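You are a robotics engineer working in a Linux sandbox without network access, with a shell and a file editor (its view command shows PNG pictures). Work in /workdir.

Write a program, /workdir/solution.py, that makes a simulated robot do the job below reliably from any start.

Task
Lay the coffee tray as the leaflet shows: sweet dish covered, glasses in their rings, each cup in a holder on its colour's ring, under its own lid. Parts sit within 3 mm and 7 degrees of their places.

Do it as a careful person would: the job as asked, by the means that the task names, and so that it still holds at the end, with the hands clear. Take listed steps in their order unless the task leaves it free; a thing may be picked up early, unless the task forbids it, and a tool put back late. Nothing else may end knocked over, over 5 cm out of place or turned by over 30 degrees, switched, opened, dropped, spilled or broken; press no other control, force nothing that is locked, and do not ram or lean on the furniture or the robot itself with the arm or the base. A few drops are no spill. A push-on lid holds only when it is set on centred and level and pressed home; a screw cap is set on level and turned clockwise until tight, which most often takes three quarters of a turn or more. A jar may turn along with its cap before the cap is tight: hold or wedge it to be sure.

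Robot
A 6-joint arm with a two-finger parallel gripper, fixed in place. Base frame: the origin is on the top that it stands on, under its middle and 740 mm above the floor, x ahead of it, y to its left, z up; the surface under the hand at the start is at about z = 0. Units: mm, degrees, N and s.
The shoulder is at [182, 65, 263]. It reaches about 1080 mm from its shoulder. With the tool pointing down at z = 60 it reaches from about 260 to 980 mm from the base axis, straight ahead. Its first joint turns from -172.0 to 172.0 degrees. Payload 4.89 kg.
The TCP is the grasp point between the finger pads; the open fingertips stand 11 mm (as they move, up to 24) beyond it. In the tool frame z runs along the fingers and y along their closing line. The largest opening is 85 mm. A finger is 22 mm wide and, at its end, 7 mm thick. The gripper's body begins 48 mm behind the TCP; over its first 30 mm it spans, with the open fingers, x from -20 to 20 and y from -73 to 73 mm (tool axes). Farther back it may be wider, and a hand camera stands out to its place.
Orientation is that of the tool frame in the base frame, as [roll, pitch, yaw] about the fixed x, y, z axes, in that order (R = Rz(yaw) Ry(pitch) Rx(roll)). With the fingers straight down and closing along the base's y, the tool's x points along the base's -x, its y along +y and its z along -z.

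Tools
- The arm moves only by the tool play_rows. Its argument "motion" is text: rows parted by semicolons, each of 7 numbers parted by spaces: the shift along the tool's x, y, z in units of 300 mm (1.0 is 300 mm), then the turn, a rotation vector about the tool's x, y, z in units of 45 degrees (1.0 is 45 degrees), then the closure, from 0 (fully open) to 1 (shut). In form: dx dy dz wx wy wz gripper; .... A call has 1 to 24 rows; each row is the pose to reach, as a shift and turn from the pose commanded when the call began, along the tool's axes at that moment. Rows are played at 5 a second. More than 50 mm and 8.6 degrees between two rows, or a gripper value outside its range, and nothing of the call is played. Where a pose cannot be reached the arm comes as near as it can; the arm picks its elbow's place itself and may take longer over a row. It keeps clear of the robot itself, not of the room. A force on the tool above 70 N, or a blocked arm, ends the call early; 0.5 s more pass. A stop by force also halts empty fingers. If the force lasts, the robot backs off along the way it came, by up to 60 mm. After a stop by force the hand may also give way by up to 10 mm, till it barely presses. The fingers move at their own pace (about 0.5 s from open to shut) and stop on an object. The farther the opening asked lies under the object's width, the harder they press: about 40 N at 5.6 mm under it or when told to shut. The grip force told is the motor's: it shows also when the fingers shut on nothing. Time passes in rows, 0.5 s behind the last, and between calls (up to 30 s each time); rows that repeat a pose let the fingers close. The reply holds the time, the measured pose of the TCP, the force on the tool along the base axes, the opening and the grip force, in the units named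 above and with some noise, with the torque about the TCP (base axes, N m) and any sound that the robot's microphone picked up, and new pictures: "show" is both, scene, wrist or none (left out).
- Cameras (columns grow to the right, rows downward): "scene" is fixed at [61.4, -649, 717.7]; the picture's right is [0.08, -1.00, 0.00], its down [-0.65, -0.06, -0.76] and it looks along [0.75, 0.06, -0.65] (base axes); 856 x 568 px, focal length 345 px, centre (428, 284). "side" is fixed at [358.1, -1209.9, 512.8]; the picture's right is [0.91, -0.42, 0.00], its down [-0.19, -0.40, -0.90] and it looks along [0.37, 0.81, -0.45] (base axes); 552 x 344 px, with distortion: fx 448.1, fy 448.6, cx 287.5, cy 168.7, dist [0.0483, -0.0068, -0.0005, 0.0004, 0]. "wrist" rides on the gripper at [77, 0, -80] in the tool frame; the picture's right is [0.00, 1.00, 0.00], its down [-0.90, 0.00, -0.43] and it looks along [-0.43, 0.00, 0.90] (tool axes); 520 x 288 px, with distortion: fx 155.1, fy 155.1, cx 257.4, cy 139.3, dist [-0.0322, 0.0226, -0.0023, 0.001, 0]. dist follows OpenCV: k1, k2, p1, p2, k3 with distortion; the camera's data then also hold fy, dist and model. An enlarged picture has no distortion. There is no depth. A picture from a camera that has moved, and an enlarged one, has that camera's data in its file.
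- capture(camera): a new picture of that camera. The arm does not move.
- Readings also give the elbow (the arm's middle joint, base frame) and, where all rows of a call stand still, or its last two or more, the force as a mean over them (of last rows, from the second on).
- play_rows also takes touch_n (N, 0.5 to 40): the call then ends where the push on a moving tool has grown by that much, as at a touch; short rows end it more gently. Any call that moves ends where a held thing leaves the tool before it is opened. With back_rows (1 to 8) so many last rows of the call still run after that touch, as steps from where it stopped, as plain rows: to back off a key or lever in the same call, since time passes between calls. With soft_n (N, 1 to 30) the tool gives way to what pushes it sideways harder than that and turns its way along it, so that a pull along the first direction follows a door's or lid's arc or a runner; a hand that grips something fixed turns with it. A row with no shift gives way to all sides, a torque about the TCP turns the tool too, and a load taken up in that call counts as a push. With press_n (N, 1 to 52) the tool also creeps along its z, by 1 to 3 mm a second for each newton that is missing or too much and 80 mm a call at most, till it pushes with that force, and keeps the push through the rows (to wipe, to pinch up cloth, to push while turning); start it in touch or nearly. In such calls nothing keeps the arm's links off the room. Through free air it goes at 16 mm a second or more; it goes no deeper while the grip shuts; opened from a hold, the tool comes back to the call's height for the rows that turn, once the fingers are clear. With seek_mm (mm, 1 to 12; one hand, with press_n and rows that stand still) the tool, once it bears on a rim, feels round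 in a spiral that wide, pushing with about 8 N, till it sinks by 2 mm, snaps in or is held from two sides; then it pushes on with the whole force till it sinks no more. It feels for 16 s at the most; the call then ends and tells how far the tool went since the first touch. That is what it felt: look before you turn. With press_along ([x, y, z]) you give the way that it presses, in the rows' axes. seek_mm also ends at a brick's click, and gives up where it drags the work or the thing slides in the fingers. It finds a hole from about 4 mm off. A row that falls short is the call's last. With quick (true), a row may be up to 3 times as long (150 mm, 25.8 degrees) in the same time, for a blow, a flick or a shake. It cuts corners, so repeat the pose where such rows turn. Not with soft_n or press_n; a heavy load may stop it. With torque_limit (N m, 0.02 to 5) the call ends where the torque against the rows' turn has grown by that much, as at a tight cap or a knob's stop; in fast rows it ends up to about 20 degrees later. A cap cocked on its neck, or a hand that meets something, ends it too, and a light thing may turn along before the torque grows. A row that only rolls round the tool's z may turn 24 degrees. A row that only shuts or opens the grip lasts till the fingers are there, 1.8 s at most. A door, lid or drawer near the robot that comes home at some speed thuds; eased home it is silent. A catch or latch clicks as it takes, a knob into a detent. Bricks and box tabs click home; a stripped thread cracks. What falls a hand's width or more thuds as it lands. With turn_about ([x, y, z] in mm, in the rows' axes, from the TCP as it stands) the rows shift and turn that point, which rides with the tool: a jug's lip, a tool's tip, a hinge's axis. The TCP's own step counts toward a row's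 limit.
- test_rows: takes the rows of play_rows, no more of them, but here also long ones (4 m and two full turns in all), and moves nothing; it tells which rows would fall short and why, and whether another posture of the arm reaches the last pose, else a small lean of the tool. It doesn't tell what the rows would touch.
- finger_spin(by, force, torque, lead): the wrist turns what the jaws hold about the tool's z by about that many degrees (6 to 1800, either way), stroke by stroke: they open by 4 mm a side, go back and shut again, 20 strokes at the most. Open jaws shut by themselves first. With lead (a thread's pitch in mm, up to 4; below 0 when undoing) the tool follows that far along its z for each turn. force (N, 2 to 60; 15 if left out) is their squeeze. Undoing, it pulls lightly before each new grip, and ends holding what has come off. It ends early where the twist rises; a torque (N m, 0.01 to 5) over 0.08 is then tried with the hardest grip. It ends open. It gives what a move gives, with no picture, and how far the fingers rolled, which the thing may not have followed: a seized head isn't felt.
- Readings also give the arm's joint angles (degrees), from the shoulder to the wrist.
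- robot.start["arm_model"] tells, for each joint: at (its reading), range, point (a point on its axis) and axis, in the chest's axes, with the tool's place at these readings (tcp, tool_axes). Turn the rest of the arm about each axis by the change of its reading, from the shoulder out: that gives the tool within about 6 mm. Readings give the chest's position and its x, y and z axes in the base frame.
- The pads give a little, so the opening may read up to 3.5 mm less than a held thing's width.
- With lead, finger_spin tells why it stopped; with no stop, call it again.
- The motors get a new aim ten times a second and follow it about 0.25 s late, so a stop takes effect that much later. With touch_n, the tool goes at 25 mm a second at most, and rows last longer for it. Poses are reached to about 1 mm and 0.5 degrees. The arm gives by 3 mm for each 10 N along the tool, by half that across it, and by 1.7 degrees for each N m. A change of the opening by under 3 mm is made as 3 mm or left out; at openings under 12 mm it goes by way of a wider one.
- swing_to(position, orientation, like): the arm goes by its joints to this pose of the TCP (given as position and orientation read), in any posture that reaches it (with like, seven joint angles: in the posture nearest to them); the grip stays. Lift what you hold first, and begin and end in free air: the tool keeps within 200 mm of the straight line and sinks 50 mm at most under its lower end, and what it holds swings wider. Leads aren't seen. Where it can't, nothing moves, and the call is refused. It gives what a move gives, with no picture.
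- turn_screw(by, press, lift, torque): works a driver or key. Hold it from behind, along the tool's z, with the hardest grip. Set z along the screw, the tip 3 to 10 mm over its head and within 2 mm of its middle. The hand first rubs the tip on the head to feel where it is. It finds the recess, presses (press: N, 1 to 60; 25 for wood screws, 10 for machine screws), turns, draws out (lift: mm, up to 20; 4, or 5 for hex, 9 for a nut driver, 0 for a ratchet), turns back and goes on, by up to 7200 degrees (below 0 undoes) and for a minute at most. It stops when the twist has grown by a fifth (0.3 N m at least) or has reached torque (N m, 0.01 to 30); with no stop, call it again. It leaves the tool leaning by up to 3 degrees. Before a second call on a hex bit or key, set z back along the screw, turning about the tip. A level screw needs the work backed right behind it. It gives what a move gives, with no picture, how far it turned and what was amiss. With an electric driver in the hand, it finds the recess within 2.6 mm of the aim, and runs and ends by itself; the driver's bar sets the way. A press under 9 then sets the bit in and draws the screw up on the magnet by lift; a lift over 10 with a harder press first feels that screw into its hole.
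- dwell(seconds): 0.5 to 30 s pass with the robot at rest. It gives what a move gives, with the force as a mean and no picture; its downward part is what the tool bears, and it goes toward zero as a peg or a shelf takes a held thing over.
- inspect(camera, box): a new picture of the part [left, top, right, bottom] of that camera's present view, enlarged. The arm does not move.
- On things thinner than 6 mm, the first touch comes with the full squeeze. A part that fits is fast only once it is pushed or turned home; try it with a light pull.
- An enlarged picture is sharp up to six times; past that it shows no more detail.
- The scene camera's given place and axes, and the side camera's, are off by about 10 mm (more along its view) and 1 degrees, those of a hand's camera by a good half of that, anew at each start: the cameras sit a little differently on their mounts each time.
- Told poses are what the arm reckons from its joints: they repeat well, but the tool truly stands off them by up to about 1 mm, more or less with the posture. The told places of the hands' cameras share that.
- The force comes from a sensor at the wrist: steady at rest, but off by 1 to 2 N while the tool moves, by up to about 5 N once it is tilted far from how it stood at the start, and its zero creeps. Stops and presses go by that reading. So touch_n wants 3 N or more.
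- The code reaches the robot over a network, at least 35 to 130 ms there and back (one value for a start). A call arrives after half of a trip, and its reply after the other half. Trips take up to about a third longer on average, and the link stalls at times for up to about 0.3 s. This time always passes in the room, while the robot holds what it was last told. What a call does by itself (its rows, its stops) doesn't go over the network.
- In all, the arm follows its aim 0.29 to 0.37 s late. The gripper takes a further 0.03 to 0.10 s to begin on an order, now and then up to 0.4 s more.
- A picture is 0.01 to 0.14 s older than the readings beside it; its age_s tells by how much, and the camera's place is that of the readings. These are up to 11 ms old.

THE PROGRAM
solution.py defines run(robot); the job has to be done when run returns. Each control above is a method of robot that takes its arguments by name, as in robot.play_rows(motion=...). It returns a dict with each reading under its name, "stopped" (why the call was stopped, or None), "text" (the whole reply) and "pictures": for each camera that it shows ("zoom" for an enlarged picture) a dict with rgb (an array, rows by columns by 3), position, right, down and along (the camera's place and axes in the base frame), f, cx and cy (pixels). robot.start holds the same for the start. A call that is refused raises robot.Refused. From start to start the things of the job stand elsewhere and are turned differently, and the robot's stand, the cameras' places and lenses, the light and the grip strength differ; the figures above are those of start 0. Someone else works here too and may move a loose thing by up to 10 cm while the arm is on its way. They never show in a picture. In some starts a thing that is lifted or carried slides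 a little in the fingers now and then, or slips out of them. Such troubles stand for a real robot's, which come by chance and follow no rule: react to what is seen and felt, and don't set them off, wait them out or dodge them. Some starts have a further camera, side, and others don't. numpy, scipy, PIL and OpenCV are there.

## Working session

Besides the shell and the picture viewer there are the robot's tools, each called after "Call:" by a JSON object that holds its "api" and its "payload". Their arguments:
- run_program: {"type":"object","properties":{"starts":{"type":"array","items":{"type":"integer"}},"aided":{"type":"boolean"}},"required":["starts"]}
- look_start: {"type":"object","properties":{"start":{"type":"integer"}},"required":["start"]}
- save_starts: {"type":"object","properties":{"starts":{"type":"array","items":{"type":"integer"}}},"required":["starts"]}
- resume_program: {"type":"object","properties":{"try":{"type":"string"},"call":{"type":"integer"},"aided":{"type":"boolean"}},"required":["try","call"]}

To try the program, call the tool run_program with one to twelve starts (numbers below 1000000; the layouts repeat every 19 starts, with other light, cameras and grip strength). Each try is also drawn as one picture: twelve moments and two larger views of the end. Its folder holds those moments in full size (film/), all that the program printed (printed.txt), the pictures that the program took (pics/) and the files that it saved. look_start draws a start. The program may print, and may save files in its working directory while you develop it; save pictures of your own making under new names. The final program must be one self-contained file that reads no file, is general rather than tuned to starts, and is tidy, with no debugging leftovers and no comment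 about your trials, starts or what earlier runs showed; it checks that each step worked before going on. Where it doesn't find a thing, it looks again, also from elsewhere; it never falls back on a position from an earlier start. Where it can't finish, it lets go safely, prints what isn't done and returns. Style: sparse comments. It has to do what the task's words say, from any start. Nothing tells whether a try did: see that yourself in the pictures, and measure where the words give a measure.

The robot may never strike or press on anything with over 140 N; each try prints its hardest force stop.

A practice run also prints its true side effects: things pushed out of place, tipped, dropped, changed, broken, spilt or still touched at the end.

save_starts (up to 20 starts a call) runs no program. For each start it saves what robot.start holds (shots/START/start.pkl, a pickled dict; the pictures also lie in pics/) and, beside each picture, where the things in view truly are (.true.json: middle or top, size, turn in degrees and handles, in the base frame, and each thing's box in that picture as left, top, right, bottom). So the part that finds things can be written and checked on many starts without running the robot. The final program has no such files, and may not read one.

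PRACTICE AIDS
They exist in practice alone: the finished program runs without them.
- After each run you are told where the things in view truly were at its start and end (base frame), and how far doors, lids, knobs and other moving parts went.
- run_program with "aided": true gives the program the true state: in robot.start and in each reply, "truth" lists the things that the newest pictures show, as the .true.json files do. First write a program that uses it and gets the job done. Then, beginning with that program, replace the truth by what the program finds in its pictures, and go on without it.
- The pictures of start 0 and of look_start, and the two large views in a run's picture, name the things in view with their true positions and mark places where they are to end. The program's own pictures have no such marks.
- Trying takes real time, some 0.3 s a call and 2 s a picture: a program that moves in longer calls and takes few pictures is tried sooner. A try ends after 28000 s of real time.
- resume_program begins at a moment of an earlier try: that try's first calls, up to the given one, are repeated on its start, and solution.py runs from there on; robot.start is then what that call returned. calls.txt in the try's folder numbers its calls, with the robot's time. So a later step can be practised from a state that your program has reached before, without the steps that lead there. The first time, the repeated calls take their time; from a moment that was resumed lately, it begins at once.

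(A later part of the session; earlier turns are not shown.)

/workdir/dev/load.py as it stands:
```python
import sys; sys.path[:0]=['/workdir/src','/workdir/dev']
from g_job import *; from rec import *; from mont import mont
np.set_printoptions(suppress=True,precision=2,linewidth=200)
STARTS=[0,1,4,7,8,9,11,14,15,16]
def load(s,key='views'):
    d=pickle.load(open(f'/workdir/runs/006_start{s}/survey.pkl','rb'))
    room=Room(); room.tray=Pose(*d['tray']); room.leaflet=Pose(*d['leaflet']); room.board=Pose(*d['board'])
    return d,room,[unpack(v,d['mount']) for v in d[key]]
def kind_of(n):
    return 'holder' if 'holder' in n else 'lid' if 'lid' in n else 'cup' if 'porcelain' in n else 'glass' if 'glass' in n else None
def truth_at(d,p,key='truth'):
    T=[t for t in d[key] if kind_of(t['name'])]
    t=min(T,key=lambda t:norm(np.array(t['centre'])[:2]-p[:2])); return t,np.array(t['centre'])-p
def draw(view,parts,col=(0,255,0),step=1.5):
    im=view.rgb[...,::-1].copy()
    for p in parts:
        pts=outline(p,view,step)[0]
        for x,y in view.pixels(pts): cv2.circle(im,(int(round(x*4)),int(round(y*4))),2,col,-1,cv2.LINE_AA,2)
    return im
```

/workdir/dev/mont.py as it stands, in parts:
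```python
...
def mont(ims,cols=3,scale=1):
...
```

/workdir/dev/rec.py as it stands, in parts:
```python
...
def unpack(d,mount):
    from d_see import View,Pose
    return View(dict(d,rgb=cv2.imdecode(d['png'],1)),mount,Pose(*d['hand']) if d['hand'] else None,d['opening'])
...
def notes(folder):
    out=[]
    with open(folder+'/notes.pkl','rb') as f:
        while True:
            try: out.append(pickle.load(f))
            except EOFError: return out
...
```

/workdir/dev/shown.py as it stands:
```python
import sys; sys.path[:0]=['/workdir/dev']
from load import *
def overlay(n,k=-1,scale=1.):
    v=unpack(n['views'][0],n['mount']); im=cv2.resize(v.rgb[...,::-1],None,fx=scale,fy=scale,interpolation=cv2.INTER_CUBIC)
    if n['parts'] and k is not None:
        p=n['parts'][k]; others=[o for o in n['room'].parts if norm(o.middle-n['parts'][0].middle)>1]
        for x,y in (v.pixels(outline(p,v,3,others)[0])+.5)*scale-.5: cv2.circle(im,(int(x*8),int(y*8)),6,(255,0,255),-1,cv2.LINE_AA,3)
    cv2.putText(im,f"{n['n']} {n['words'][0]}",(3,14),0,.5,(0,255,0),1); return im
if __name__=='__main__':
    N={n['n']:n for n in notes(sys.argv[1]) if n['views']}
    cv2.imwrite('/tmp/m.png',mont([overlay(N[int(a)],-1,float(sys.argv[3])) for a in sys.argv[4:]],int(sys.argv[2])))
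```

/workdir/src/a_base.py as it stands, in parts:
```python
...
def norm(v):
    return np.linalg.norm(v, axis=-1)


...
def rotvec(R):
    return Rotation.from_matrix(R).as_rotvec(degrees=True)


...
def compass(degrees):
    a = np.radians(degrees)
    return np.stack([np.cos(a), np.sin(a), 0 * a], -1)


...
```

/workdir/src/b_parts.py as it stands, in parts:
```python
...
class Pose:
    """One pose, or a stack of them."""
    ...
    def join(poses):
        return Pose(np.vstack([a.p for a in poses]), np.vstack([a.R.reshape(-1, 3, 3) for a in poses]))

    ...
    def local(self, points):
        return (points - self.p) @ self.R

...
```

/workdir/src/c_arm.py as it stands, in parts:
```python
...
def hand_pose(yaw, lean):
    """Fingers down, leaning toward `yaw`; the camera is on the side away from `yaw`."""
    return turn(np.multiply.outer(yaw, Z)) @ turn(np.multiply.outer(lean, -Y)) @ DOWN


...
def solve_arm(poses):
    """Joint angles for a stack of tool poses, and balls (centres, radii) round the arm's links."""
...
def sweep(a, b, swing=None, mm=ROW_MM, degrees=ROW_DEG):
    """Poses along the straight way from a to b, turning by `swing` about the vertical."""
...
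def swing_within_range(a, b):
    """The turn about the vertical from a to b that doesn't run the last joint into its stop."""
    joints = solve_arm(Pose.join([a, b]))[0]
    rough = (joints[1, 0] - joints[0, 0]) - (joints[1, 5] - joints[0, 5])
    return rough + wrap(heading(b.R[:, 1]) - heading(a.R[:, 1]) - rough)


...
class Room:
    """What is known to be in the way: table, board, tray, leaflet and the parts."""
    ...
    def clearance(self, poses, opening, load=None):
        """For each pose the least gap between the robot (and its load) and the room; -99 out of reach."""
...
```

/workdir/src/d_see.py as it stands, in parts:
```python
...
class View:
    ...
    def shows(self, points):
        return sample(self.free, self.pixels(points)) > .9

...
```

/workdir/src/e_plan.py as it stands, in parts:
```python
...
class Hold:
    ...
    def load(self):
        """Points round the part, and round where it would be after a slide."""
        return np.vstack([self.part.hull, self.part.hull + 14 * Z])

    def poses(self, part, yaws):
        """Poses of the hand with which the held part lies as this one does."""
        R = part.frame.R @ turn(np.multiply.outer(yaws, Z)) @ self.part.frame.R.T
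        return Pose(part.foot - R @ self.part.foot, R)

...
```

Call:
{"api": "run_program", "payload": {"starts": [1,2,4,7]}}

```text
start 1: the program ran to its end; ended at 768 s after 596 calls; force stops 0; side effects: none; picture: runs/015_start1/film.png
truly, at the start (base frame, mm): coffee tray middle [548.0, -279.0, 19.0], turned 45.0 degrees; cup holder middle [226.0, -340.0, 23.0], turned 101.0 degrees; blue porcelain cup middle [672.0, 39.0, 36.0], turned 159.0 degrees; blue cup lid middle [512.0, -570.0, 34.0], turned -102.0 degrees; small water glass middle [334.0, -485.0, 45.0], turned -49.0 degrees; cup holder middle [843.0, -144.0, 35.0], turned 60.0 degrees; red porcelain cup middle [389.0, -429.0, 36.0], turned 45.0 degrees; red cup lid middle [818.0, -252.0, 34.0], turned 140.0 degrees; small water glass middle [186.0, -367.0, 18.0], turned 32.0 degrees; cup holder middle [283.0, -528.0, 35.0], turned -40.0 degrees; green porcelain cup middle [813.0, 44.0, 36.0], turned -41.0 degrees; green cup lid middle [402.0, -663.0, 34.0], turned 179.0 degrees; small water glass middle [642.0, -75.0, 45.0], turned -96.0 degrees; cup holder middle [697.0, -120.0, 35.0], turned 45.0 degrees; yellow porcelain cup middle [392.0, -553.0, 36.0], turned 45.0 degrees; yellow cup lid middle [730.0, -21.0, 34.0], turned -18.0 degrees
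truly, at the end (base frame, mm): coffee tray middle [548.0, -279.0, 19.0], turned 45.0 degrees; cup holder middle [277.0, -414.0, 35.0], turned 73.0 degrees; blue porcelain cup middle [672.0, 39.0, 36.0], turned 159.0 degrees; blue cup lid middle [512.0, -570.0, 34.0], turned -102.0 degrees; small water glass middle [419.0, -309.0, 49.0], turned -29.0 degrees; cup holder middle [620.0, -298.0, 39.0], turned -29.0 degrees; red porcelain cup middle [389.0, -429.0, 36.0], turned 45.0 degrees; red cup lid middle [818.0, -252.0, 34.0], turned 140.0 degrees; small water glass middle [577.0, -149.0, 49.0], turned -42.0 degrees; cup holder middle [514.0, -404.0, 39.0], turned -11.0 degrees; green porcelain cup middle [813.0, 44.0, 36.0], turned -41.0 degrees; green cup lid middle [402.0, -663.0, 34.0], turned 179.0 degrees; small water glass middle [471.0, -256.0, 49.0], turned -166.0 degrees; cup holder middle [567.0, -351.0, 39.0], turned -55.0 degrees; yellow porcelain cup middle [392.0, -553.0, 36.0], turned 45.0 degrees; yellow cup lid middle [730.0, -21.0, 34.0], turned -18.0 degrees
arm fell short
the arm fell short
the arm fell short
the arm fell short
the arm fell short
the arm fell short
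the arm fell short
the arm fell short
the arm fell short
the arm fell short
the arm fell short
the arm fell short
the arm fell short
the arm fell short
the arm fell short
the arm fell short
the arm fell short
the arm fell short
the arm fell short
the arm fell short
the arm fell short
the arm fell short
the arm fell short
the arm fell short
the arm fell short
the arm fell short
the arm fell short
the arm fell short
the arm fell short
the arm fell short
the arm fell short
the arm fell short
the arm fell short
the arm fell short
the arm fell short
the arm fell short
the arm fell short
the arm fell short
the arm fell short
the arm fell short
the arm fell short
the arm fell short
the arm fell short
the arm fell short
the arm fell short
the arm fell short
the arm fell short
the arm fell short
the arm fell short
the arm fell short
the arm fell short
the arm fell short
the arm fell short
the arm fell short
the arm fell short
the arm fell short
the arm fell short
the arm fell short
the arm fell short
the arm fell short
the arm fell short
the arm fell short
the arm fell short
the arm fell short
the arm fell short
the arm fell short
the arm fell short
the arm fell short
the arm fell short
the arm fell short
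the arm fell short
the arm fell short
the arm fell short
the arm fell short
the arm fell short
the arm fell short
the arm fell short
the arm fell short
the arm fell short
the arm fell short
the arm fell short
the arm fell short
the arm fell short
the arm fell short
the arm fell short
the arm fell short
the arm fell short
the arm fell short
the arm fell short
the arm fell short
the arm fell short
the arm fell short
the arm fell short
the arm fell short
the arm fell short
the arm fell short
the arm fell short
the arm fell short
the arm fell short
the arm fell short
the arm fell short
the arm fell short
the arm fell short
the arm fell short
the arm fell short
the arm fell short
the arm fell short
the arm fell short
the arm fell short
the arm fell short
the arm fell short
the arm fell short
the arm fell short
the arm fell short
the arm fell short
the arm fell short
the arm fell short
the arm fell short
the arm fell short
the arm fell short
the arm fell short
the arm fell short
the arm fell short
the arm fell short
the arm fell short
the arm fell short
not done: holder, blue cup, red cup, green cup, yellow cup, blue lid, red lid, green lid, yellow lid
real 792

start 2: the program ran to its end; ended at 858 s after 671 calls; force stops 0; side effects: none; picture: runs/015_start2/film.png
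truly, at the start (base frame, mm): coffee tray middle [689.0, -350.0, 19.0], turned 45.0 degrees; cup holder middle [501.0, -482.0, 35.0], turned 148.0 degrees; blue porcelain cup middle [781.0, -65.0, 36.0], turned 35.0 degrees; blue cup lid middle [593.0, -703.0, 34.0], turned 64.0 degrees; small water glass middle [406.0, -496.0, 45.0], turned 45.0 degrees; cup holder middle [889.0, -368.0, 35.0], turned 129.0 degrees; red porcelain cup middle [802.0, -468.0, 36.0], turned 166.0 degrees; red cup lid middle [1030.0, -260.0, 34.0], turned -149.0 degrees; small water glass middle [327.0, -531.0, 45.0], turned -87.0 degrees; cup holder middle [704.0, -562.0, 35.0], turned -100.0 degrees; green porcelain cup middle [962.0, -83.0, 36.0], turned -104.0 degrees; green cup lid middle [521.0, -756.0, 34.0], turned -65.0 degrees; small water glass middle [765.0, -150.0, 45.0], turned -140.0 degrees; cup holder middle [839.0, -191.0, 35.0], turned 45.0 degrees; yellow porcelain cup middle [573.0, -560.0, 36.0], turned 71.0 degrees; yellow cup lid middle [947.0, -217.0, 34.0], turned -152.0 degrees
truly, at the end (base frame, mm): coffee tray middle [689.0, -350.0, 19.0], turned 45.0 degrees; cup holder middle [815.0, -316.0, 39.0], turned 178.0 degrees; blue porcelain cup middle [655.0, -475.0, 53.0], turned 5.0 degrees; blue cup lid middle [655.0, -476.0, 93.0], turned 74.0 degrees; small water glass middle [561.0, -380.0, 49.0], turned 65.0 degrees; cup holder middle [708.0, -422.0, 39.0], turned 39.0 degrees; red porcelain cup middle [708.0, -421.0, 53.0], turned 166.0 degrees; red cup lid middle [709.0, -422.0, 93.0], turned -169.0 degrees; small water glass middle [720.0, -221.0, 49.0], turned -38.0 degrees; cup holder middle [656.0, -475.0, 39.0], turned -100.0 degrees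; green porcelain cup middle [761.0, -369.0, 53.0], turned -165.0 degrees; green cup lid middle [762.0, -368.0, 93.0], turned -36.0 degrees; small water glass middle [613.0, -327.0, 49.0], turned -140.0 degrees; cup holder middle [762.0, -369.0, 39.0], turned -34.0 degrees; yellow porcelain cup middle [816.0, -316.0, 53.0], turned 91.0 degrees; yellow cup lid middle [817.0, -316.0, 93.0], turned -160.0 degrees
not done: yellow lid
real 1159

start 4: the program ran to its end; ended at 635 s after 463 calls; force stops 0; side effects: none; picture: runs/015_start4/film.png
truly, at the start (base frame, mm): coffee tray middle [654.0, -244.0, 19.0], turned 45.0 degrees; cup holder middle [608.0, -529.0, 35.0], turned -180.0 degrees; blue porcelain cup middle [735.0, 110.0, 23.0], turned -131.0 degrees; blue cup lid middle [434.0, -454.0, 34.0], turned 45.0 degrees; small water glass middle [315.0, -315.0, 18.0], turned -144.0 degrees; cup holder middle [904.0, -112.0, 35.0], turned 15.0 degrees; red porcelain cup middle [704.0, -440.0, 36.0], turned -11.0 degrees; red cup lid middle [899.0, -240.0, 34.0], turned 130.0 degrees; small water glass middle [538.0, -569.0, 45.0], turned -62.0 degrees; cup holder middle [294.0, -441.0, 35.0], turned 24.0 degrees; green porcelain cup middle [987.0, -153.0, 36.0], turned 39.0 degrees; green cup lid middle [437.0, -578.0, 34.0], turned 45.0 degrees; small water glass middle [740.0, -21.0, 45.0], turned 45.0 degrees; cup holder middle [803.0, -85.0, 35.0], turned 45.0 degrees; yellow porcelain cup middle [498.0, -518.0, 36.0], turned 45.0 degrees; yellow cup lid middle [864.0, -24.0, 34.0], turned 45.0 degrees
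truly, at the end (base frame, mm): coffee tray middle [654.0, -244.0, 19.0], turned 45.0 degrees; cup holder middle [619.0, -368.0, 39.0], turned -169.0 degrees; blue porcelain cup middle [619.0, -368.0, 53.0], turned 115.0 degrees; blue cup lid middle [619.0, -368.0, 93.0], turned 65.0 degrees; small water glass middle [684.0, -115.0, 49.0], turned 170.0 degrees; cup holder middle [725.0, -263.0, 39.0], turned 105.0 degrees; red porcelain cup middle [672.0, -315.0, 53.0], turned -20.0 degrees; red cup lid middle [672.0, -315.0, 93.0], turned 120.0 degrees; small water glass middle [525.0, -273.0, 49.0], turned -42.0 degrees; cup holder middle [778.0, -210.0, 39.0], turned 74.0 degrees; green porcelain cup middle [726.0, -263.0, 53.0], turned 58.0 degrees; green cup lid middle [726.0, -263.0, 93.0], turned 85.0 degrees; small water glass middle [578.0, -222.0, 49.0], turned 25.0 degrees; cup holder middle [672.0, -315.0, 39.0], turned -55.0 degrees; yellow porcelain cup middle [778.0, -209.0, 53.0], turned 75.0 degrees; yellow cup lid middle [778.0, -209.0, 93.0], turned 25.0 degrees
the tray is laid
real 789

start 7: the program ran to its end; ended at 1307 s after 1170 calls; force stops 0; side effects: none; picture: runs/015_start7/film.png
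truly, at the start (base frame, mm): coffee tray middle [654.0, -315.0, 19.0], turned 45.0 degrees; cup holder middle [431.0, -400.0, 35.0], turned 45.0 degrees; blue porcelain cup middle [949.0, -180.0, 36.0], turned -61.0 degrees; blue cup lid middle [516.0, -628.0, 34.0], turned 78.0 degrees; small water glass middle [361.0, -465.0, 45.0], turned -45.0 degrees; cup holder middle [906.0, -322.0, 35.0], turned -137.0 degrees; red porcelain cup middle [300.0, -539.0, 36.0], turned 19.0 degrees; red cup lid middle [867.0, -219.0, 34.0], turned 45.0 degrees; small water glass middle [438.0, -508.0, 45.0], turned -162.0 degrees; cup holder middle [373.0, -585.0, 35.0], turned 45.0 degrees; green porcelain cup middle [911.0, 2.0, 36.0], turned -97.0 degrees; green cup lid middle [417.0, -670.0, 34.0], turned 70.0 degrees; small water glass middle [727.0, -88.0, 45.0], turned 165.0 degrees; cup holder middle [803.0, -156.0, 35.0], turned 45.0 degrees; yellow porcelain cup middle [561.0, -525.0, 36.0], turned 10.0 degrees; yellow cup lid middle [779.0, 31.0, 28.0], turned -56.0 degrees
truly, at the end (base frame, mm): coffee tray middle [654.0, -315.0, 19.0], turned 45.0 degrees; cup holder middle [620.0, -440.0, 39.0], turned 55.0 degrees; blue porcelain cup middle [620.0, -440.0, 53.0], turned -91.0 degrees; blue cup lid middle [620.0, -440.0, 93.0], turned 87.0 degrees; small water glass middle [631.0, -239.0, 49.0], turned 55.0 degrees; cup holder middle [673.0, -386.0, 39.0], turned -76.0 degrees; red porcelain cup middle [673.0, -386.0, 53.0], turned 59.0 degrees; red cup lid middle [673.0, -387.0, 93.0], turned 25.0 degrees; small water glass middle [524.0, -345.0, 49.0], turned -139.0 degrees; cup holder middle [779.0, -281.0, 39.0], turned 85.0 degrees; green porcelain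 cup middle [727.0, -334.0, 53.0], turned -128.0 degrees; green cup lid middle [727.0, -332.0, 93.0], turned 110.0 degrees; small water glass middle [578.0, -292.0, 49.0], turned 155.0 degrees; cup holder middle [726.0, -333.0, 39.0], turned -25.0 degrees; yellow porcelain cup middle [779.0, -281.0, 53.0], turned 39.0 degrees; yellow cup lid middle [779.0, -281.0, 93.0], turned -83.0 degrees
stopped in row 3: the held thing left the tool; the commanded pose is now the measured one
the yellow lid slipped out
no dish is to be seen
no dish is to be seen
no dish is to be seen
no dish is to be seen
no dish is to be seen
no dish is to be seen
no dish is to be seen
no dish is to be seen
no dish is to be seen
not done: dish, cover
real 1684
```

```bash
cd /workdir; grep -v "refit" runs/015_start1/log.txt | cut -c1-330 | awk '/MOVE|TROUBLE|!!|stock/' | head -24; echo; grep -v refit runs/015_start1/log.txt | grep -B14 -m1 '!!' | cut -c1-150;  echo; tail -12 runs/015_start2/log.txt | cut -c1-150; echo; grep -n -m1 -B12 -A14 "TROUBLE" runs/015_start7/log.txt | cut -c1-200
```

```text
stock 18 {} #70 t70
MOVE dish [561.9 -498.5 12.0] 0.00 lean 0.00 cost 0.00 True #70 t70
MOVE cover [869.9 -50.8 12.0] 0.00 lean 0.00 cost 0.00 True #89 t127
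MOVE glass [334.8 -485.2 12.0] 0.00 lean 0.00 cost 0.00 True #108 t153
MOVE glass [642.9 -75.0 12.0] 0.00 lean 0.00 cost 0.00 True #127 t178
MOVE glass [754.7 92.8 12.0] 0.00 lean 0.00 cost 0.00 True #146 t203
MOVE glass [206.5 -392.5 16.0] 88.03 lean -90.00 cost 8.10 False #165 t228
MOVE glass [259.6 -402.8 28.9] 88.52 lean -90.00 cost 5.10 False #184 t262
!! 194 out of reach, approached as far as the arm can: row 7 (row 7: the arm would meet the robot's body; short by 39.0 mm and 5.0 degrees) [150.2, -404.8, 145.9] [-1.2, -2.2, -1.2] 40.8
TROUBLE the arm fell short #194 t277
!! 195 out of reach, approached as far as the arm can: row 3 (row 3: the arm would meet the robot's body; short by 8.0 mm and 5.0 degrees) [151.2, -405.1, 150.4] [-0.8, -1.9, -2.2] 40.8
!! 196 out of reach, approached as far as the arm can: row 1 (row 1: the arm would meet the robot's body; short by 8.0 mm and 6.0 degrees) [151.1, -405.0, 150.4] [-0.9, -1.6, -2.3] 40.8
!! 197 out of reach, approached as far as the arm can: row 3 (row 3: the arm would meet the robot's body; short by 3.0 mm and 5.0 degrees) [150.1, -404.7, 190.2] [0.0, -1.3, -1.5] 40.8
!! 198 out of reach, approached as far as the arm can: row 1 (row 1: the arm would meet the robot's body; short by 7.0 mm and 6.0 degrees) [150.1, -404.7, 190.0] [0.4, -1.0, -1.6] 40.8
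!! 199 out of reach, approached as far as the arm can: row 1 (row 1: the arm would meet the robot's body; short by 9.0 mm and 5.0 degrees) [151.0, -405.1, 190.0] [-0.2, -0.8, -1.9] 40.8
MOVE glass [266.6 -399.3 28.2] 87.73 lean -80.00 cost 4.70 False #208 t295
MOVE glass [296.1 -432.4 12.0] 0.00 lean 0.00 cost 0.00 True #226 t323
MOVE holder [283.7 -527.6 12.0] 0.00 lean 0.00 cost 0.00 True #245 t352
MOVE holder [698.2 -120.8 12.0] 0.00 lean 0.00 cost 0.00 True #264 t378
MOVE holder [843.6 -144.9 12.0] 0.00 lean 0.00 cost 0.00 True #283 t405
MOVE holder [242.9 -354.5 17.8] 77.95 lean -70.00 cost 4.30 False #302 t434
!! 303 out of reach, approached as far as the arm can: row 21 (row 21: the arm would meet the robot's body; short by 6.0 mm and 2.0 degrees) [181.5, -347.5, 201.1] [-0.4, 0.2, 0.0] 69.4
TROUBLE the arm fell short #303 t440
MOVE holder [242.9 -354.5 17.8] 77.95 lean -70.00 cost 4.30 False #303 t440


MOVE glass [206.5 -392.5 16.0] 88.03 lean -90.00 cost 8.10 False #165 t228
look glass [0.1 0.2 0.4] 87.84 0.50 #167 t235
look glass [-0.2 -0.0 0.0] 87.63 0.56 #170 t238
grip 36.09 34.70 27.30 [0.7 0.6 1.1] #173 t243
held [2.1 -0.9 -0.0] 0.46 free [2.0 -0.9 0.9] 0.48 0.51 #177 t252
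held [-0.6 -0.0 0.0] 0.52 free [-0.3 0.0 0.0] 0.79 0.56 #180 t258
touch True [-0.6 0.3 -0.2] [-0.7 0.7 0.0] #180 t258
look glass [-2.8 -3.0 0.1] 88.52 0.51 #184 t262

MOVE glass [259.6 -402.8 28.9] 88.52 lean -90.00 cost 5.10 False #184 t262
look glass [-0.4 -0.1 -1.0] 87.89 0.58 #186 t266
look glass [-0.3 0.3 0.2] 88.38 0.59 #189 t268
grip 40.37 40.80 27.20 [-0.3 0.1 0.0] #192 t274
!! 194 out of reach, approached as far as the arm can: row 7 (row 7: the arm would meet the robot's body; short by 39.0 mm and 5.0 degrees) [150.2, -4

  refit 0.61 0.67 [-0.8 0.2 2.6] 0.31 #658 t844
look yellow lid [-0.4 0.1 2.6] 0.31 0.67 #658 t844
  refit 0.67 0.68 [1.3 0.3 -2.3] 0.44 #670 t854
  refit 0.70 0.71 [0.0 -0.4 -0.7] 0.68 #670 t854
  refit 0.73 0.74 [0.3 -0.6 -1.6] 0.61 #670 t854
  refit 0.71 0.73 [0.8 -0.4 -2.7] 0.85 #670 t854
  refit 0.58 0.58 [0.0 -0.0 -0.9] 0.15 #670 t854
  refit 0.69 0.70 [-0.6 -0.1 -1.8] 0.49 #670 t854
  refit 0.63 0.63 [0.7 0.5 -1.4] 1.42 #670 t854
  refit 0.61 0.63 [-0.5 -0.9 -1.1] 2.41 #670 t854
  refit 0.60 0.60 [-1.0 -0.5 -1.1] 1.67 #670 t854
stock 18 {} #670 t854

217-held [-0.2 0.2 0.0] 0.55 free [0.1 0.4 1.0] 1.89 0.54 #385 t521
218-seat green cup [-0.5 0.1 0.0] 0.66 #386 t521
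219-held [0.4 0.3 0.0] 0.55 free [1.2 0.3 0.5] 2.01 0.58 #389 t527
220-touch True [-0.5 -0.2 0.1] [-0.3 -0.9 0.2] #389 t527
221-  refit 0.64 0.65 [-0.6 -0.1 1.5] 0.31 #393 t532
222-look green lid [0.4 1.6 0.0] 0.00 0.64 #393 t532
223-
224-MOVE yellow lid [787.3 23.6 8.1] 28.15 lean -21.00 cost 3.50 True #393 t532
225-look yellow lid [-1.7 1.4 1.9] 26.47 0.58 #395 t535
226-look yellow lid [-0.9 0.1 0.7] 26.37 0.55 #398 t537
227-grip 13.80 13.60 18.40 [0.1 -0.1 0.5] #401 t542
228-!! 402 stopped in row 3: the held thing left the tool; the commanded pose is now the measured one [772.8, 43.5, 79.1] [-0.4, -0.9, 0.4] 5.3
229:TROUBLE stopped in row 3: the held thing left the tool; the commanded pose is now the measured one #402 t543
230-  refit 0.27 0.29 [-0.0 -0.0 -0.7] 3.94 #414 t552
231-  refit 0.34 0.37 [-0.3 -0.3 2.0] 2.98 #414 t552
232-  refit 0.58 0.58 [0.0 0.3 -0.0] 1.02 #414 t552
233-  refit 0.60 0.61 [0.1 0.4 0.3] 0.70 #414 t552
234-stock 16 {('dish', ''): 1, ('cover', ''): 1} #414 t552
235-  refit 0.72 0.73 [0.0 -0.1 -0.3] 0.32 #464 t590
236-  refit 0.61 0.62 [-0.0 -0.1 -0.6] 0.68 #464 t590
237-  refit 0.68 0.69 [0.1 0.2 -0.6] 0.20 #464 t590
238-  refit 0.67 0.67 [-0.2 -0.3 0.1] 0.79 #464 t590
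239-  refit 0.64 0.65 [-0.1 -0.0 -0.8] 0.49 #464 t590
240-  refit 0.63 0.63 [0.1 0.2 -0.9] 0.54 #464 t590
241-  refit 0.63 0.63 [-0.0 0.0 -0.1] 0.27 #464 t590
242-  refit 0.62 0.63 [0.1 0.0 0.1] 0.67 #464 t590
243-  refit 0.39 0.53 [-1.1 3.1 2.1] 12.28 #464 t590
```

```bash
cd /workdir; grep -v refit runs/015_start2/log.txt | tail -42 | cut -c1-120; python dev/shown.py runs/015_start7 3 1 395 398; cp /tmp/m.png /tmp/m1.png; python - <<'E'
import sys; sys.path[:0]=['/workdir/dev']
from load import *
N=notes('/workdir/runs/015_start7')
n=[n for n in N if n['n']==414][0]; prev=[n for n in N if n['n']==398][0]
vs=[unpack(v,n['mount']) for v in n['views']]
ps=[p for p in prev['room'].parts if p.kind in('cover','dish')]
ims=[draw(v,ps,(255,0,255),2) for v in vs if v.shows(ps[1].hull).any()]
print(len(ims),[ (p.name,p.foot) for p in ps])
cv2.imwrite('/tmp/m.png',mont([cv2.imread('/tmp/m1.png')[:,:520],cv2.imread('/tmp/m1.png')[:,520:1040]]+ims[:4],3))
E
```

```text
MOVE yellow lid [815.5 -316.4 73.6] 0.24 lean 0.00 cost 0.00 True #583 t756
look yellow lid [0.1 0.1 0.0] 0.24 0.68 #585 t757
look yellow lid [-0.2 -0.1 0.0] 0.24 0.63 #588 t760
grip 13.80 13.60 27.90 [0.0 -0.8 1.1] #591 t764
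held [0.4 -0.7 -0.0] 0.59 free [0.0 -0.3 0.6] 0.82 0.60 #594 t767
seat yellow cup [0.1 0.3 0.0] 0.67 #595 t767
held [0.7 -0.2 -0.0] 0.44 free [-1.8 0.3 1.7] 2.02 0.59 #598 t772
touch True [1.9 0.4 3.4] [0.4 -0.6 1.7] #598 t772
held [-0.4 0.1 0.0] 0.60 free [-0.3 0.1 -0.3] 0.19 0.60 #600 t775
seat yellow cup [0.1 -0.0 0.0] 0.65 #601 t775
held [0.4 0.2 -0.0] 0.56 free [0.8 0.2 0.0] 1.29 0.59 #604 t781
touch True [0.4 0.1 0.7] [0.2 -0.8 0.9] #604 t781
look yellow lid [-0.5 0.1 2.7] 0.31 0.68 #608 t785

MOVE yellow lid [815.8 -316.2 73.7] 0.31 lean 0.00 cost 0.00 True #608 t785
look yellow lid [-0.0 -0.1 0.0] 0.31 0.68 #610 t787
look yellow lid [-0.4 0.1 0.0] 0.31 0.63 #613 t790
grip 13.80 13.60 28.00 [-0.3 -0.2 0.8] #616 t794
held [0.4 -0.5 0.0] 0.56 free [-0.6 -0.4 1.6] 0.63 0.60 #619 t797
seat yellow cup [0.1 -0.1 0.0] 0.67 #620 t797
held [-1.2 -0.3 0.0] 0.49 free [-3.2 0.1 0.9] 2.59 0.56 #623 t802
touch True [2.5 -0.9 3.2] [-0.2 0.0 0.5] #623 t802
held [0.7 0.3 -0.0] 0.60 free [0.7 0.4 -0.4] 0.43 0.60 #625 t804
seat yellow cup [0.2 -0.2 0.0] 0.67 #626 t804
held [-0.2 -0.4 -0.0] 0.57 free [0.3 -0.5 0.1] 1.08 0.59 #629 t810
touch True [0.3 -0.4 0.7] [0.4 -0.7 0.9] #629 t810
look yellow lid [-0.5 -0.0 2.5] 0.21 0.68 #633 t815

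MOVE yellow lid [816.0 -317.0 73.5] 0.21 lean 0.00 cost 0.00 True #633 t815
look yellow lid [0.6 -0.1 0.0] 0.21 0.67 #635 t817
look yellow lid [-0.8 0.2 0.0] 0.21 0.64 #638 t819
grip 13.80 13.60 28.70 [0.4 -0.7 0.8] #641 t824
held [0.6 0.1 -0.0] 0.58 free [-0.0 0.2 1.0] 0.49 0.59 #644 t826
seat yellow cup [0.1 0.1 0.0] 0.65 #645 t826
held [-0.4 -1.1 -0.0] 0.50 free [-2.3 -1.1 1.4] 1.80 0.58 #648 t831
touch True [2.0 -3.2 3.5] [-0.2 -0.2 0.9] #648 t831
held [-0.1 0.1 -0.0] 0.62 free [-0.1 0.0 -0.1] 0.16 0.61 #650 t834
seat yellow cup [0.2 -0.1 0.0] 0.67 #651 t834
held [-0.0 -0.5 0.0] 0.59 free [0.4 -0.6 0.2] 0.81 0.60 #654 t840
touch True [0.0 0.4 0.9] [0.3 0.1 1.0] #654 t840
look yellow lid [-0.4 0.1 2.6] 0.31 0.67 #658 t844
stock 18 {} #670 t854
1 [('dish', array([ 651.56, -311.36,   16.  ])), ('cover', array([ 652.19, -311.88,   45.6 ]))]
```

View /tmp/m.png

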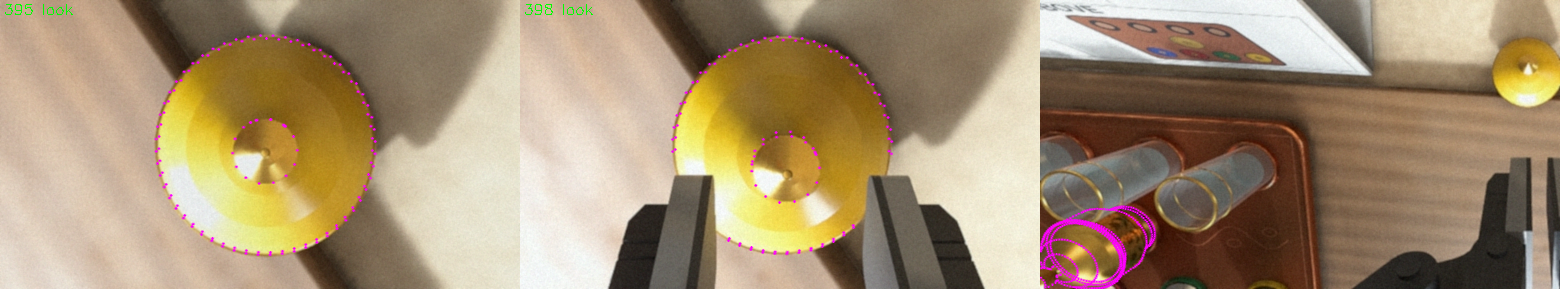

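```bash
cd /workdir; cat > solution.py <<'E'
import sys; sys.path[:0]=['/workdir/src','/workdir/dev']
from g_job import *
from rec import *
def run(robot):
    arm=Arm(robot); rng=np.random.default_rng(0); out=[]
    def test(poses):
        table=np.c_[arm.aim.local(poses.p)/300,rotvec(arm.aim.R.T@poses.R)/45,[0]*len(poses)]
        return robot.test_rows(motion=';'.join(' '.join(f'{v:.6f}' for v in row) for row in table))
    room=Room(); t=time.time()
    while len(out)<900 and time.time()-t<500:
        az=rng.uniform(-80,0); r=rng.uniform(300,650)
        yaw=az+rng.uniform(-180,180); lean=rng.uniform(-100,100)
        pose=Pose(r*compass(az)+rng.uniform(20,250)*Z,hand_pose(yaw,lean))
        j,links,radii=solve_arm(Pose.join([pose]))
        c=room.clearance(Pose.join([pose]),50)[0]
        near=(norm(links[0,7:,:2]-SHOULDER[:2])).min()
        if c<-30 or abs(j[0,5]+62)>150 or (near>260 and rng.random()<.9): continue
        try: rep=test(sweep(arm.aim,pose,swing_within_range(arm.aim,pose),600,60))
        except robot.Refused as e: print(e); continue
        out.append((pose.p,pose.R,c,rep['text']))
        if len(out)==1: print({k:v for k,v in rep.items()})
    pickle.dump(out,open('probe.pkl','wb')); print(len(out))
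E
```

```text
(no output)
```

Call:
{"api": "run_program", "payload": {"starts": [0], "aided": true}}

```text
start 0: the program ran to its end; ended at 73 s after 900 calls; force stops 0; side effects: none; picture: runs/016_start0/film.png
truly, at the start (base frame, mm): coffee tray middle [689.0, -350.0, 19.0], turned 45.0 degrees; cup holder middle [467.0, -436.0, 35.0], turned 45.0 degrees; blue porcelain cup middle [844.0, -408.0, 36.0], turned 137.0 degrees; blue cup lid middle [363.0, -571.0, 34.0], turned -123.0 degrees; small water glass middle [552.0, -733.0, 45.0], turned 156.0 degrees; cup holder middle [939.0, -216.0, 35.0], turned -86.0 degrees; red porcelain cup middle [491.0, -544.0, 36.0], turned -166.0 degrees; red cup lid middle [1046.0, -166.0, 34.0], turned -26.0 degrees; small water glass middle [370.0, -476.0, 45.0], turned -161.0 degrees; cup holder middle [684.0, -586.0, 35.0], turned -103.0 degrees; green porcelain cup middle [943.0, -61.0, 36.0], turned 81.0 degrees; green cup lid middle [601.0, -668.0, 34.0], turned -139.0 degrees; small water glass middle [775.0, -127.0, 45.0], turned 45.0 degrees; cup holder middle [839.0, -191.0, 35.0], turned 45.0 degrees; yellow porcelain cup middle [457.0, -694.0, 36.0], turned 4.0 degrees; yellow cup lid middle [803.0, -45.0, 34.0], turned -78.0 degrees
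truly, at the end (base frame, mm): coffee tray middle [689.0, -350.0, 19.0], turned 45.0 degrees; cup holder middle [467.0, -436.0, 35.0], turned 45.0 degrees; blue porcelain cup middle [844.0, -408.0, 36.0], turned 137.0 degrees; blue cup lid middle [363.0, -571.0, 34.0], turned -123.0 degrees; small water glass middle [552.0, -733.0, 45.0], turned 156.0 degrees; cup holder middle [939.0, -216.0, 35.0], turned -86.0 degrees; red porcelain cup middle [491.0, -544.0, 36.0], turned -166.0 degrees; red cup lid middle [1046.0, -166.0, 34.0], turned -26.0 degrees; small water glass middle [370.0, -476.0, 45.0], turned -161.0 degrees; cup holder middle [684.0, -586.0, 35.0], turned -103.0 degrees; green porcelain cup middle [943.0, -61.0, 36.0], turned 81.0 degrees; green cup lid middle [601.0, -668.0, 34.0], turned -139.0 degrees; small water glass middle [775.0, -127.0, 45.0], turned 45.0 degrees; cup holder middle [839.0, -191.0, 35.0], turned 45.0 degrees; yellow porcelain cup middle [457.0, -694.0, 36.0], turned 4.0 degrees; yellow cup lid middle [803.0, -45.0, 34.0], turned -78.0 degrees
{'stopped': None, 'text': 'every row is in reach', 'every row is in reach': '', 'truth': [{'name': 'coffee tray', 'centre': [689.0, -350.0, 19.0], 'size': [320.0, 220.0, 13.0], 'yaw': 45.0, 'tilt': 0, 'foot_top_z': [12.0, 25.0]}, {'name': 'cup holder', 'centre': [467.0, -436.0, 35.0], 'size': [55.0, 55.0, 45.0], 'yaw': 45.0, 'tilt': 0, 'foot_top_z': [12.0, 57.0]}, {'name': 'blue porcelain cup', 'centre': [844.0, -408.0, 36.0], 'size': [51.0, 51.0, 48.0], 'yaw': 137.0, 'tilt': 0, 'foot_top_z': [12.0, 60.0]}, {'name': 'blue cup lid', 'centre': [363.0, -571.0, 34.0], 'size': [54.0, 54.0, 43.0], 'yaw': -123.0, 'tilt': 0, 'foot_top_z': [12.0, 55.0]}, {'name': 'small water glass', 'centre': [552.0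, -733.0, 45.0], 'size': [41.0, 39.0, 66.0], 'yaw': 156.0, 'tilt': 0, 'foot_top_z': [12.0, 78.0]}, {'name': 'cup holder', 'centre': [939.0, -216.0, 35.0], 'size': [55.0, 55.0, 45.0], 'yaw': -86.0, 'tilt': 0, 'foot_top_z': [12.0, 57.0]}, {'name': 'red porcelain cup', 'centre': [491.0, -544.0, 36.0], 'size': [51.0, 51.0, 48.0], 'yaw': -166.0, 'tilt': 0, 'foot_top_z': [12.0, 60.0]}, {'name': 'red cup lid', 'centre': [1046.0, -166.0, 34.0], 'size': [54.0, 54.0, 43.0], 'yaw': -26.0, 'tilt': 0, 'foot_top_z': [12.0, 55.0]}, {'name': 'small water glass', 'centre': [370.0, -476.0, 45.0], 'size': [41.0, 39.0, 66.0], 'yaw': -161.0, 'tilt': 0, 'foot_top_z': [12.0, 78.0]}, {'name': 'cup holder', 'centre': [684.0, -586.0, 35.0], 'size': [55.0, 55.0, 45.0], 'yaw': -103.0, 'tilt': 0, 'foot_top_z': [12.0, 57.0]}, {'name': 'green porcelain cup', 'centre': [943.0, -61.0, 36.0], 'size': [51.0, 51.0, 48.0], 'yaw': 81.0, 'tilt': 0, 'foot_top_z': [12.0, 60.0]}, {'name': 'green cup lid', 'centre': [601.0, -668.0, 34.0], 'size': [54.0, 54.0, 43.0], 'yaw': -139.0, 'tilt': 0, 'foot_top_z': [12.0, 55.0]}, {'name': 'small water glass', 'centre': [775.0, -127.0, 45.0], 'size': [41.0, 39.0, 66.0], 'yaw': 45.0, 'tilt': 0, 'foot_top_z': [12.0, 78.0]}, {'name': 'cup holder', 'centre': [839.0, -191.0, 35.0], 'size': [55.0, 55.0, 45.0], 'yaw': 45.0, 'tilt': 0, 'foot_top_z': [12.0, 57.0]}, {'name': 'yellow porcelain cup', 'centre': [457.0, -694.0, 36.0], 'size': [51.0, 51.0, 48.0], 'yaw': 4.0, 'tilt': 0, 'foot_top_z': [12.0, 60.0]}, {'name': 'yellow cup lid', 'centre': [803.0, -45.0, 34.0], 'size': [54.0, 54.0, 43.0], 'yaw': -78.0, 'tilt': 0, 'foot_top_z': [12.0, 55.0]}], 'pictures': {}}
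900
```

```bash
cd /workdir; python - <<'E'
import pickle,re,collections
o=pickle.load(open('runs/016_start0/probe.pkl','rb'))
C=collections.Counter(re.sub(r'-?[\d.]+','N',t[3])[:260] for t in o)
for k,v in C.most_common(12): print(v,k)
E
```

```text
828 every row is in reach
48 would fall short: row N (row N: the arm would meet the robot's body; short by N mm and N degrees; no clear posture reaches the last pose from here; it does with the tool turned by [N, N, N] degrees about the base axes)
5 would fall short: row N, N (row N: the arm would meet the robot's body; short by N mm and N degrees; another posture of the arm reaches the last pose)
4 would fall short: row N, N (row N: the arm would meet the robot's body; short by N mm and N degrees; no clear posture reaches the last pose from here; it does with the tool turned by [N, N, N] degrees about the base axes)
4 would fall short: row N (row N: the arm would meet the robot's body; short by N mm and N degrees; another posture of the arm reaches the last pose)
4 would fall short: row N (row N: joint N at its end (N is at the shoulder); short by N mm and N degrees; another posture of the arm reaches the last pose)
3 would fall short: row N (row N: the arm would meet the robot's body; short by N mm and N degrees; no clear posture reaches the last pose from here)
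3 would fall short: row N (row N: joint N at its end (N is at the shoulder); short by N mm and N degrees; no clear posture reaches the last pose from here; it does with the tool turned by [N, N, N] degrees about the base axes)
1 would fall short: row N, N (row N: the arm would meet the robot's body; short by N mm and N degrees; no clear posture reaches the last pose from here)
```

```bash
cd /workdir; python - <<'E'
import sys; sys.path[:0]=['/workdir/dev']
from load import *
import re
o=pickle.load(open('runs/016_start0/probe.pkl','rb'))
P=Pose(np.array([t[0] for t in o]),np.array([t[1] for t in o])); c=np.array([t[2] for t in o])
body=np.array(['body' in t[3] for t in o]); jt=np.array(['joint' in t[3] for t in o])
J,L,r=solve_arm(P)
print('clear>2 and failing',(body&(c>2)).sum(),(jt&(c>2)).sum(), 'of', (c>2).sum())
for k in np.flatnonzero((body|jt)&(c>-5)):
    d=norm(L[k,:,:2]-SHOULDER[:2])-r; i=7+d[7:].argmin()
    print(J[k].round(),round(c[k]),'ball',i,L[k,i].round(),round(d[i]),re.search(r'row \d+: (.*?);.*?by (.*?);',o[k][3]).groups())
ok=~body&~jt
d=(norm(L[:,7:,:2]-SHOULDER[:2])-r[7:]).min(1)
print(np.sort(d[ok])[:30])
E
grep -n "" runs/015_start1/calls.txt | sed -n '194p;303p' | cut -c1-80
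```

```text
clear>2 and failing 57 7 of 858
[-146.   -0.  150.  112.   42. -136.] 72 ball 7 [ 48. -16. 654.] -26 ("the arm would meet the robot's body", '150.0 mm and 28.0 degrees')
[-126.   31.  113.   60.   31.    6.] 152 ball 7 [ -77. -200.  596.] 196 ("the arm would meet the robot's body", '3.0 mm and 2.0 degrees')
[-151.   23.  149.   91.   39.    7.] 36 ball 7 [-90. -90. 614.] 129 ("the arm would meet the robot's body", '20.0 mm and 15.0 degrees')
[-117.   26.  112.   92.   48. -147.] 100 ball 7 [ -32. -195.  614.] 170 ("the arm would meet the robot's body", '55.0 mm and 10.0 degrees')
[-125.   33.  141.   93.   58.    5.] 4 ball 7 [ -70. -197.  580.] 190 ("the arm would meet the robot's body", '38.0 mm and 25.0 degrees')
[-100.  -21.  155.  117.   30.   71.] 78 ball 11 [ 69.  10. 525.] -33 ("the arm would meet the robot's body", '6.0 mm and 92.0 degrees')
[-117.    5.  154.  153.   73.   67.] 53 ball 7 [ 41. -51. 649.] 9 ('joint 6 at its end (1 is at the shoulder)', '31.0 mm and 102.0 degrees')
[-111.    6.  139.  141.   33.   86.] 170 ball 7 [ 44. -62. 654.] 18 ('joint 6 at its end (1 is at the shoulder)', '11.0 mm and 65.0 degrees')
[-112.    3.  152.  156.   70.  -86.] 84 ball 7 [ 53. -36. 652.] -9 ("the arm would meet the robot's body", '15.0 mm and 1.0 degrees')
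[-104.   23.  105.  125.   57.   84.] 157 ball 7 [  20. -194.  630.] 152 ('joint 6 at its end (1 is at the shoulder)', '28.0 mm and 86.0 degrees')
[-121.   20.  153.  113.   55. -162.] 2 ball 7 [ -12. -135.  623.] 107 ("the arm would meet the robot's body", '56.0 mm and 13.0 degrees')
[-118.   17.  135.  138.   74.   47.] 51 ball 7 [  -1. -129.  635.] 97 ("the arm would meet the robot's body", '36.0 mm and 15.0 degrees')
[-114.   31.  130.  197.   47.  -43.] 128 ball 7 [ -26. -215.  590.] 185 ("the arm would meet the robot's body", '59.0 mm and 11.0 degrees')
[ -94.  -13.  148.   77.   54. -160.] 2 ball 9 [ 68.  10. 595.] -34 ("the arm would meet the robot's body", '14.0 mm and 4.0 degrees')
[-114.   -4.  140.   84.   33.   33.] 100 ball 7 [ 66.  -3. 659.] -39 ("the arm would meet the robot's body", '9.0 mm and 14.0 degrees')
[-117.   25.  140.   90.   41.   12.] 73 ball 7 [ -18. -170.  612.] 141 ("the arm would meet the robot's body", '17.0 mm and 15.0 degrees')
[-120.   10.  150.  148.   58.   67.] 64 ball 7 [ 21. -80. 644.] 43 ("the arm would meet the robot's body", '29.0 mm and 106.0 degrees')
[-112.   -6.  139.  115.   93.   -8.] 24 ball 7 [ 72.  10. 659.] -30 ("the arm would meet the robot's body", '35.0 mm and 11.0 degrees')
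[-126.   20.  131.  111.   54.   36.] 83 ball 7 [ -32. -137.  628.] 119 ("the arm would meet the robot's body", '54.0 mm and 28.0 degrees')
[-144.   -7.  135.   85.   48. -145.] 86 ball 8 [ 54. -13. 636.] -32 ("the arm would meet the robot's body", '157.0 mm and 28.0 degrees')
[-131.   -1.  146.  132.   31. -105.] 144 ball 7 [ 57. -14. 656.] -32 ("the arm would meet the robot's body", '123.0 mm and 28.0 degrees')
[-116.   13.  141.   63.   47.   -0.] 30 ball 7 [  17. -101.  643.] 64 ("the arm would meet the robot's body", '8.0 mm and 9.0 degrees')
[-129.    8.  147.  128.   34.   58.] 126 ball 7 [ 18. -63. 648.] 29 ("the arm would meet the robot's body", '17.0 mm and 92.0 degrees')
[-108.   -8.  139.  131.   91.   52.] 102 ball 8 [ 67.  -2. 633.] -39 ("the arm would meet the robot's body", '14.0 mm and 7.0 degrees')
[-143.   12.  149.  103.   56. -161.] 8 ball 7 [-17. -67. 641.] 56 ("the arm would meet the robot's body", '120.0 mm and 24.0 degrees')
[-113.   -0.  131.  118.   72.   52.] 136 ball 7 [ 55. -30. 662.] -16 ("the arm would meet the robot's body", '22.0 mm and 12.0 degrees')
[-130.   11.  128.   88.   43. -150.] 134 ball 7 [ -4. -88. 650.] 63 ("the arm would meet the robot's body", '136.0 mm and 29.0 degrees')
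[-26.  48. 149. 207. 135.  76.] -4 ball 16 [ 231. -107.  174.] 154 ("the arm would meet the robot's body", '16.0 mm and 5.0 degrees')
[-122.   19.  143.  137.   84.   13.] 6 ball 7 [ -15. -135.  626.] 108 ("the arm would meet the robot's body", '85.0 mm and 27.0 degrees')
[-105.   17.  105.  114.   61.   75.] 153 ball 7 [  25. -153.  649.] 111 ('joint 6 at its end (1 is at the shoulder)', '28.0 mm and 95.0 degrees')
[-129.  -18.  153.  120.   67. -126.] 21 ball 11 [ 60. -11. 528.] -35 ("the arm would meet the robot's body", '48.0 mm and 4.0 degrees')
[-124.   28.  107.   65.   64.    9.] 137 ball 7 [ -62. -193.  610.] 182 ("the arm would meet the robot's body", '62.0 mm and 33.0 degrees')
[-109.   21.  107.   84.   50. -147.] 155 ball 7 [   7. -178.  634.] 140 ("the arm would meet the robot's body", '4.0 mm and 1.0 degrees')
[-110.  -18.  154.  135.   80.   87.] 37 ball 11 [ 65.  -8. 527.] -37 ('joint 6 at its end (1 is at the shoulder)', '22.0 mm and 87.0 degrees')
[-113.    4.  137.  171.   65.  -36.] 147 ball 7 [ 46. -52. 656.] 8 ("the arm would meet the robot's body", '87.0 mm and 19.0 degrees')
[-124.   -9.  133.  104.   70. -136.] 90 ball 8 [ 66.  -3. 638.] -39 ("the arm would meet the robot's body", '93.0 mm and 9.0 degrees')
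[-109.   -2.  143.  148.   77.  -61.] 105 ball 7 [ 63. -13. 657.] -33 ("the arm would meet the robot's body", '25.0 mm and 4.0 degrees')
[-135.   19.  117.   56.   57.    6.] 101 ball 7 [ -50. -120.  638.] 117 ("the arm would meet the robot's body", '3.0 mm and 2.0 degrees')
[-134.   14.  124.   63.   50.   10.] 96 ball 7 [-23. -95. 647.] 80 ("the arm would meet the robot's body", '51.0 mm and 42.0 degrees')
[-132.   -7.  132.   79.   62.   25.] 52 ball 8 [ 58. -13. 640.] -33 ("the arm would meet the robot's body", '54.0 mm and 37.0 degrees')
[-124.   13.  151.  168.   52.  -84.] 90 ball 7 [  5. -94. 639.] 63 ("the arm would meet the robot's body", '103.0 mm and 15.0 degrees')
[-119.   -9.  152.  146.   71.  -80.] 67 ball 9 [ 64.  -8. 589.] -37 ("the arm would meet the robot's body", '44.0 mm and 6.0 degrees')
[-130.   33.  126.   92.   39.   18.] 85 ball 7 [ -90. -192.  584.] 198 ("the arm would meet the robot's body", '12.0 mm and 6.0 degrees')
[-130.   27.  141.  138.   56. -135.] 12 ball 7 [ -65. -158.  604.] 155 ("the arm would meet the robot's body", '168.0 mm and 17.0 degrees')
[-138.    9.  151.  147.   45.   72.] 102 ball 7 [  6. -58. 646.] 33 ("the arm would meet the robot's body", '37.0 mm and 21.0 degrees')
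[-136.   30.  115.   46.   61.   -4.] 88 ball 7 [-104. -168.  600.] 188 ("the arm would meet the robot's body", '18.0 mm and 12.0 degrees')
[-118.   19.  108.   62.   65.   12.] 135 ball 7 [ -12. -152.  642.] 122 ("the arm would meet the robot's body", '27.0 mm and 17.0 degrees')
[-113.   27.  121.   85.   60.   15.] 109 ball 7 [ -16. -197.  610.] 165 ("the arm would meet the robot's body", '15.0 mm and 9.0 degrees')
[-110.   14.  141.  143.   82.   33.] 42 ball 7 [  26. -116.  640.] 74 ("the arm would meet the robot's body", '12.0 mm and 4.0 degrees')
[-115.   -1.  131.  112.   79.   31.] 119 ball 7 [ 56. -25. 663.] -20 ("the arm would meet the robot's body", '37.0 mm and 16.0 degrees')
[-119.    8.  122.   94.   54.   39.] 155 ball 7 [ 23. -79. 659.] 41 ("the arm would meet the robot's body", '20.0 mm and 13.0 degrees')
[-111.   19.  110.   78.   61. -159.] 144 ball 7 [   6. -163.  639.] 126 ("the arm would meet the robot's body", '10.0 mm and 2.0 degrees')
[-71.  27. 154. 201. 140.  65.] 43 ball 16 [ 101. -182.  249.] 138 ("the arm would meet the robot's body", '36.0 mm and 17.0 degrees')
[  8.  39. 144. 202. 146.  68.] 34 ball 16 [306.  11. 202.] 198 ("the arm would meet the robot's body", '12.0 mm and 3.0 degrees')
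[-97.   4. 149. 150.  62.  85.] 100 ball 7 [ 61. -46. 652.] 0 ('joint 6 at its end (1 is at the shoulder)', '16.0 mm and 83.0 degrees')
[-130.    1.  150.   95.   49. -156.] 26 ball 7 [ 50. -22. 654.] -22 ("the arm would meet the robot's body", '67.0 mm and 18.0 degrees')
[-126.   26.  131.   94.   64. -167.] 28 ball 7 [ -52. -166.  610.] 154 ("the arm would meet the robot's body", '143.0 mm and 30.0 degrees')
[-116.   16.  110.   87.   56. -144.] 152 ball 7 [   2. -134.  650.] 100 ("the arm would meet the robot's body", '24.0 mm and 4.0 degrees')
[-144.   11.  154.   88.   49.    8.] -2 ball 7 [-11. -61. 642.] 48 ("the arm would meet the robot's body", '3.0 mm and 3.0 degrees')
[-126.   26.  127.  114.   63.   30.] 46 ball 7 [ -51. -168.  612.] 156 ("the arm would meet the robot's body", '75.0 mm and 32.0 degrees')
[-116.  -21.  151.  145.   80.  -31.] 30 ball 11 [ 67.  -2. 535.] -39 ("the arm would meet the robot's body", '7.0 mm and 2.0 degrees')
[-109.   23.  152.  157.   33. -112.] 51 ball 7 [  11. -164.  615.] 125 ("the arm would meet the robot's body", '19.0 mm and 4.0 degrees')
[-125.   25.  141.  144.   67.   44.] 2 ball 7 [ -43. -157.  611.] 141 ("the arm would meet the robot's body", '80.0 mm and 33.0 degrees')
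[-113.   -5.  129.   79.   73. -164.] 44 ball 7 [ 69.   4. 664.] -36 ("the arm would meet the robot's body", '47.0 mm and 13.0 degrees')
[-121.   11.  112.   84.   63.   28.] 144 ball 7 [   6. -104.  658.] 71 ("the arm would meet the robot's body", '31.0 mm and 16.0 degrees')
[-113.   33.  110.  117.   65. -140.] 37 ball 7 [ -35. -239.  586.] 212 ("the arm would meet the robot's body", '78.0 mm and 7.0 degrees')
[-124.    6.  150.  147.   61.   72.] 80 ball 7 [ 33. -53. 650.] 13 ('joint 6 at its end (1 is at the shoulder)', '27.0 mm and 91.0 degrees')
[-132.   -3.  147.  111.   46. -132.] 82 ball 7 [ 66.  -3. 656.] -39 ("the arm would meet the robot's body", '99.0 mm and 19.0 degrees')
[-39.   -39.   -38.98 -38.97 -38.94 -38.94 -38.9  -38.89 -38.83 -38.83 -38.82 -38.75 -38.72 -38.7  -38.66 -38.65 -38.65 -38.64 -38.61 -38.53 -38.51 -38.44 -38.44 -38.44 -38.39 -38.38 -38.35 -38.34
 -38.31 -38.29]
194:194 277.2 s play_rows
303:303 439.9 s play_rows
```

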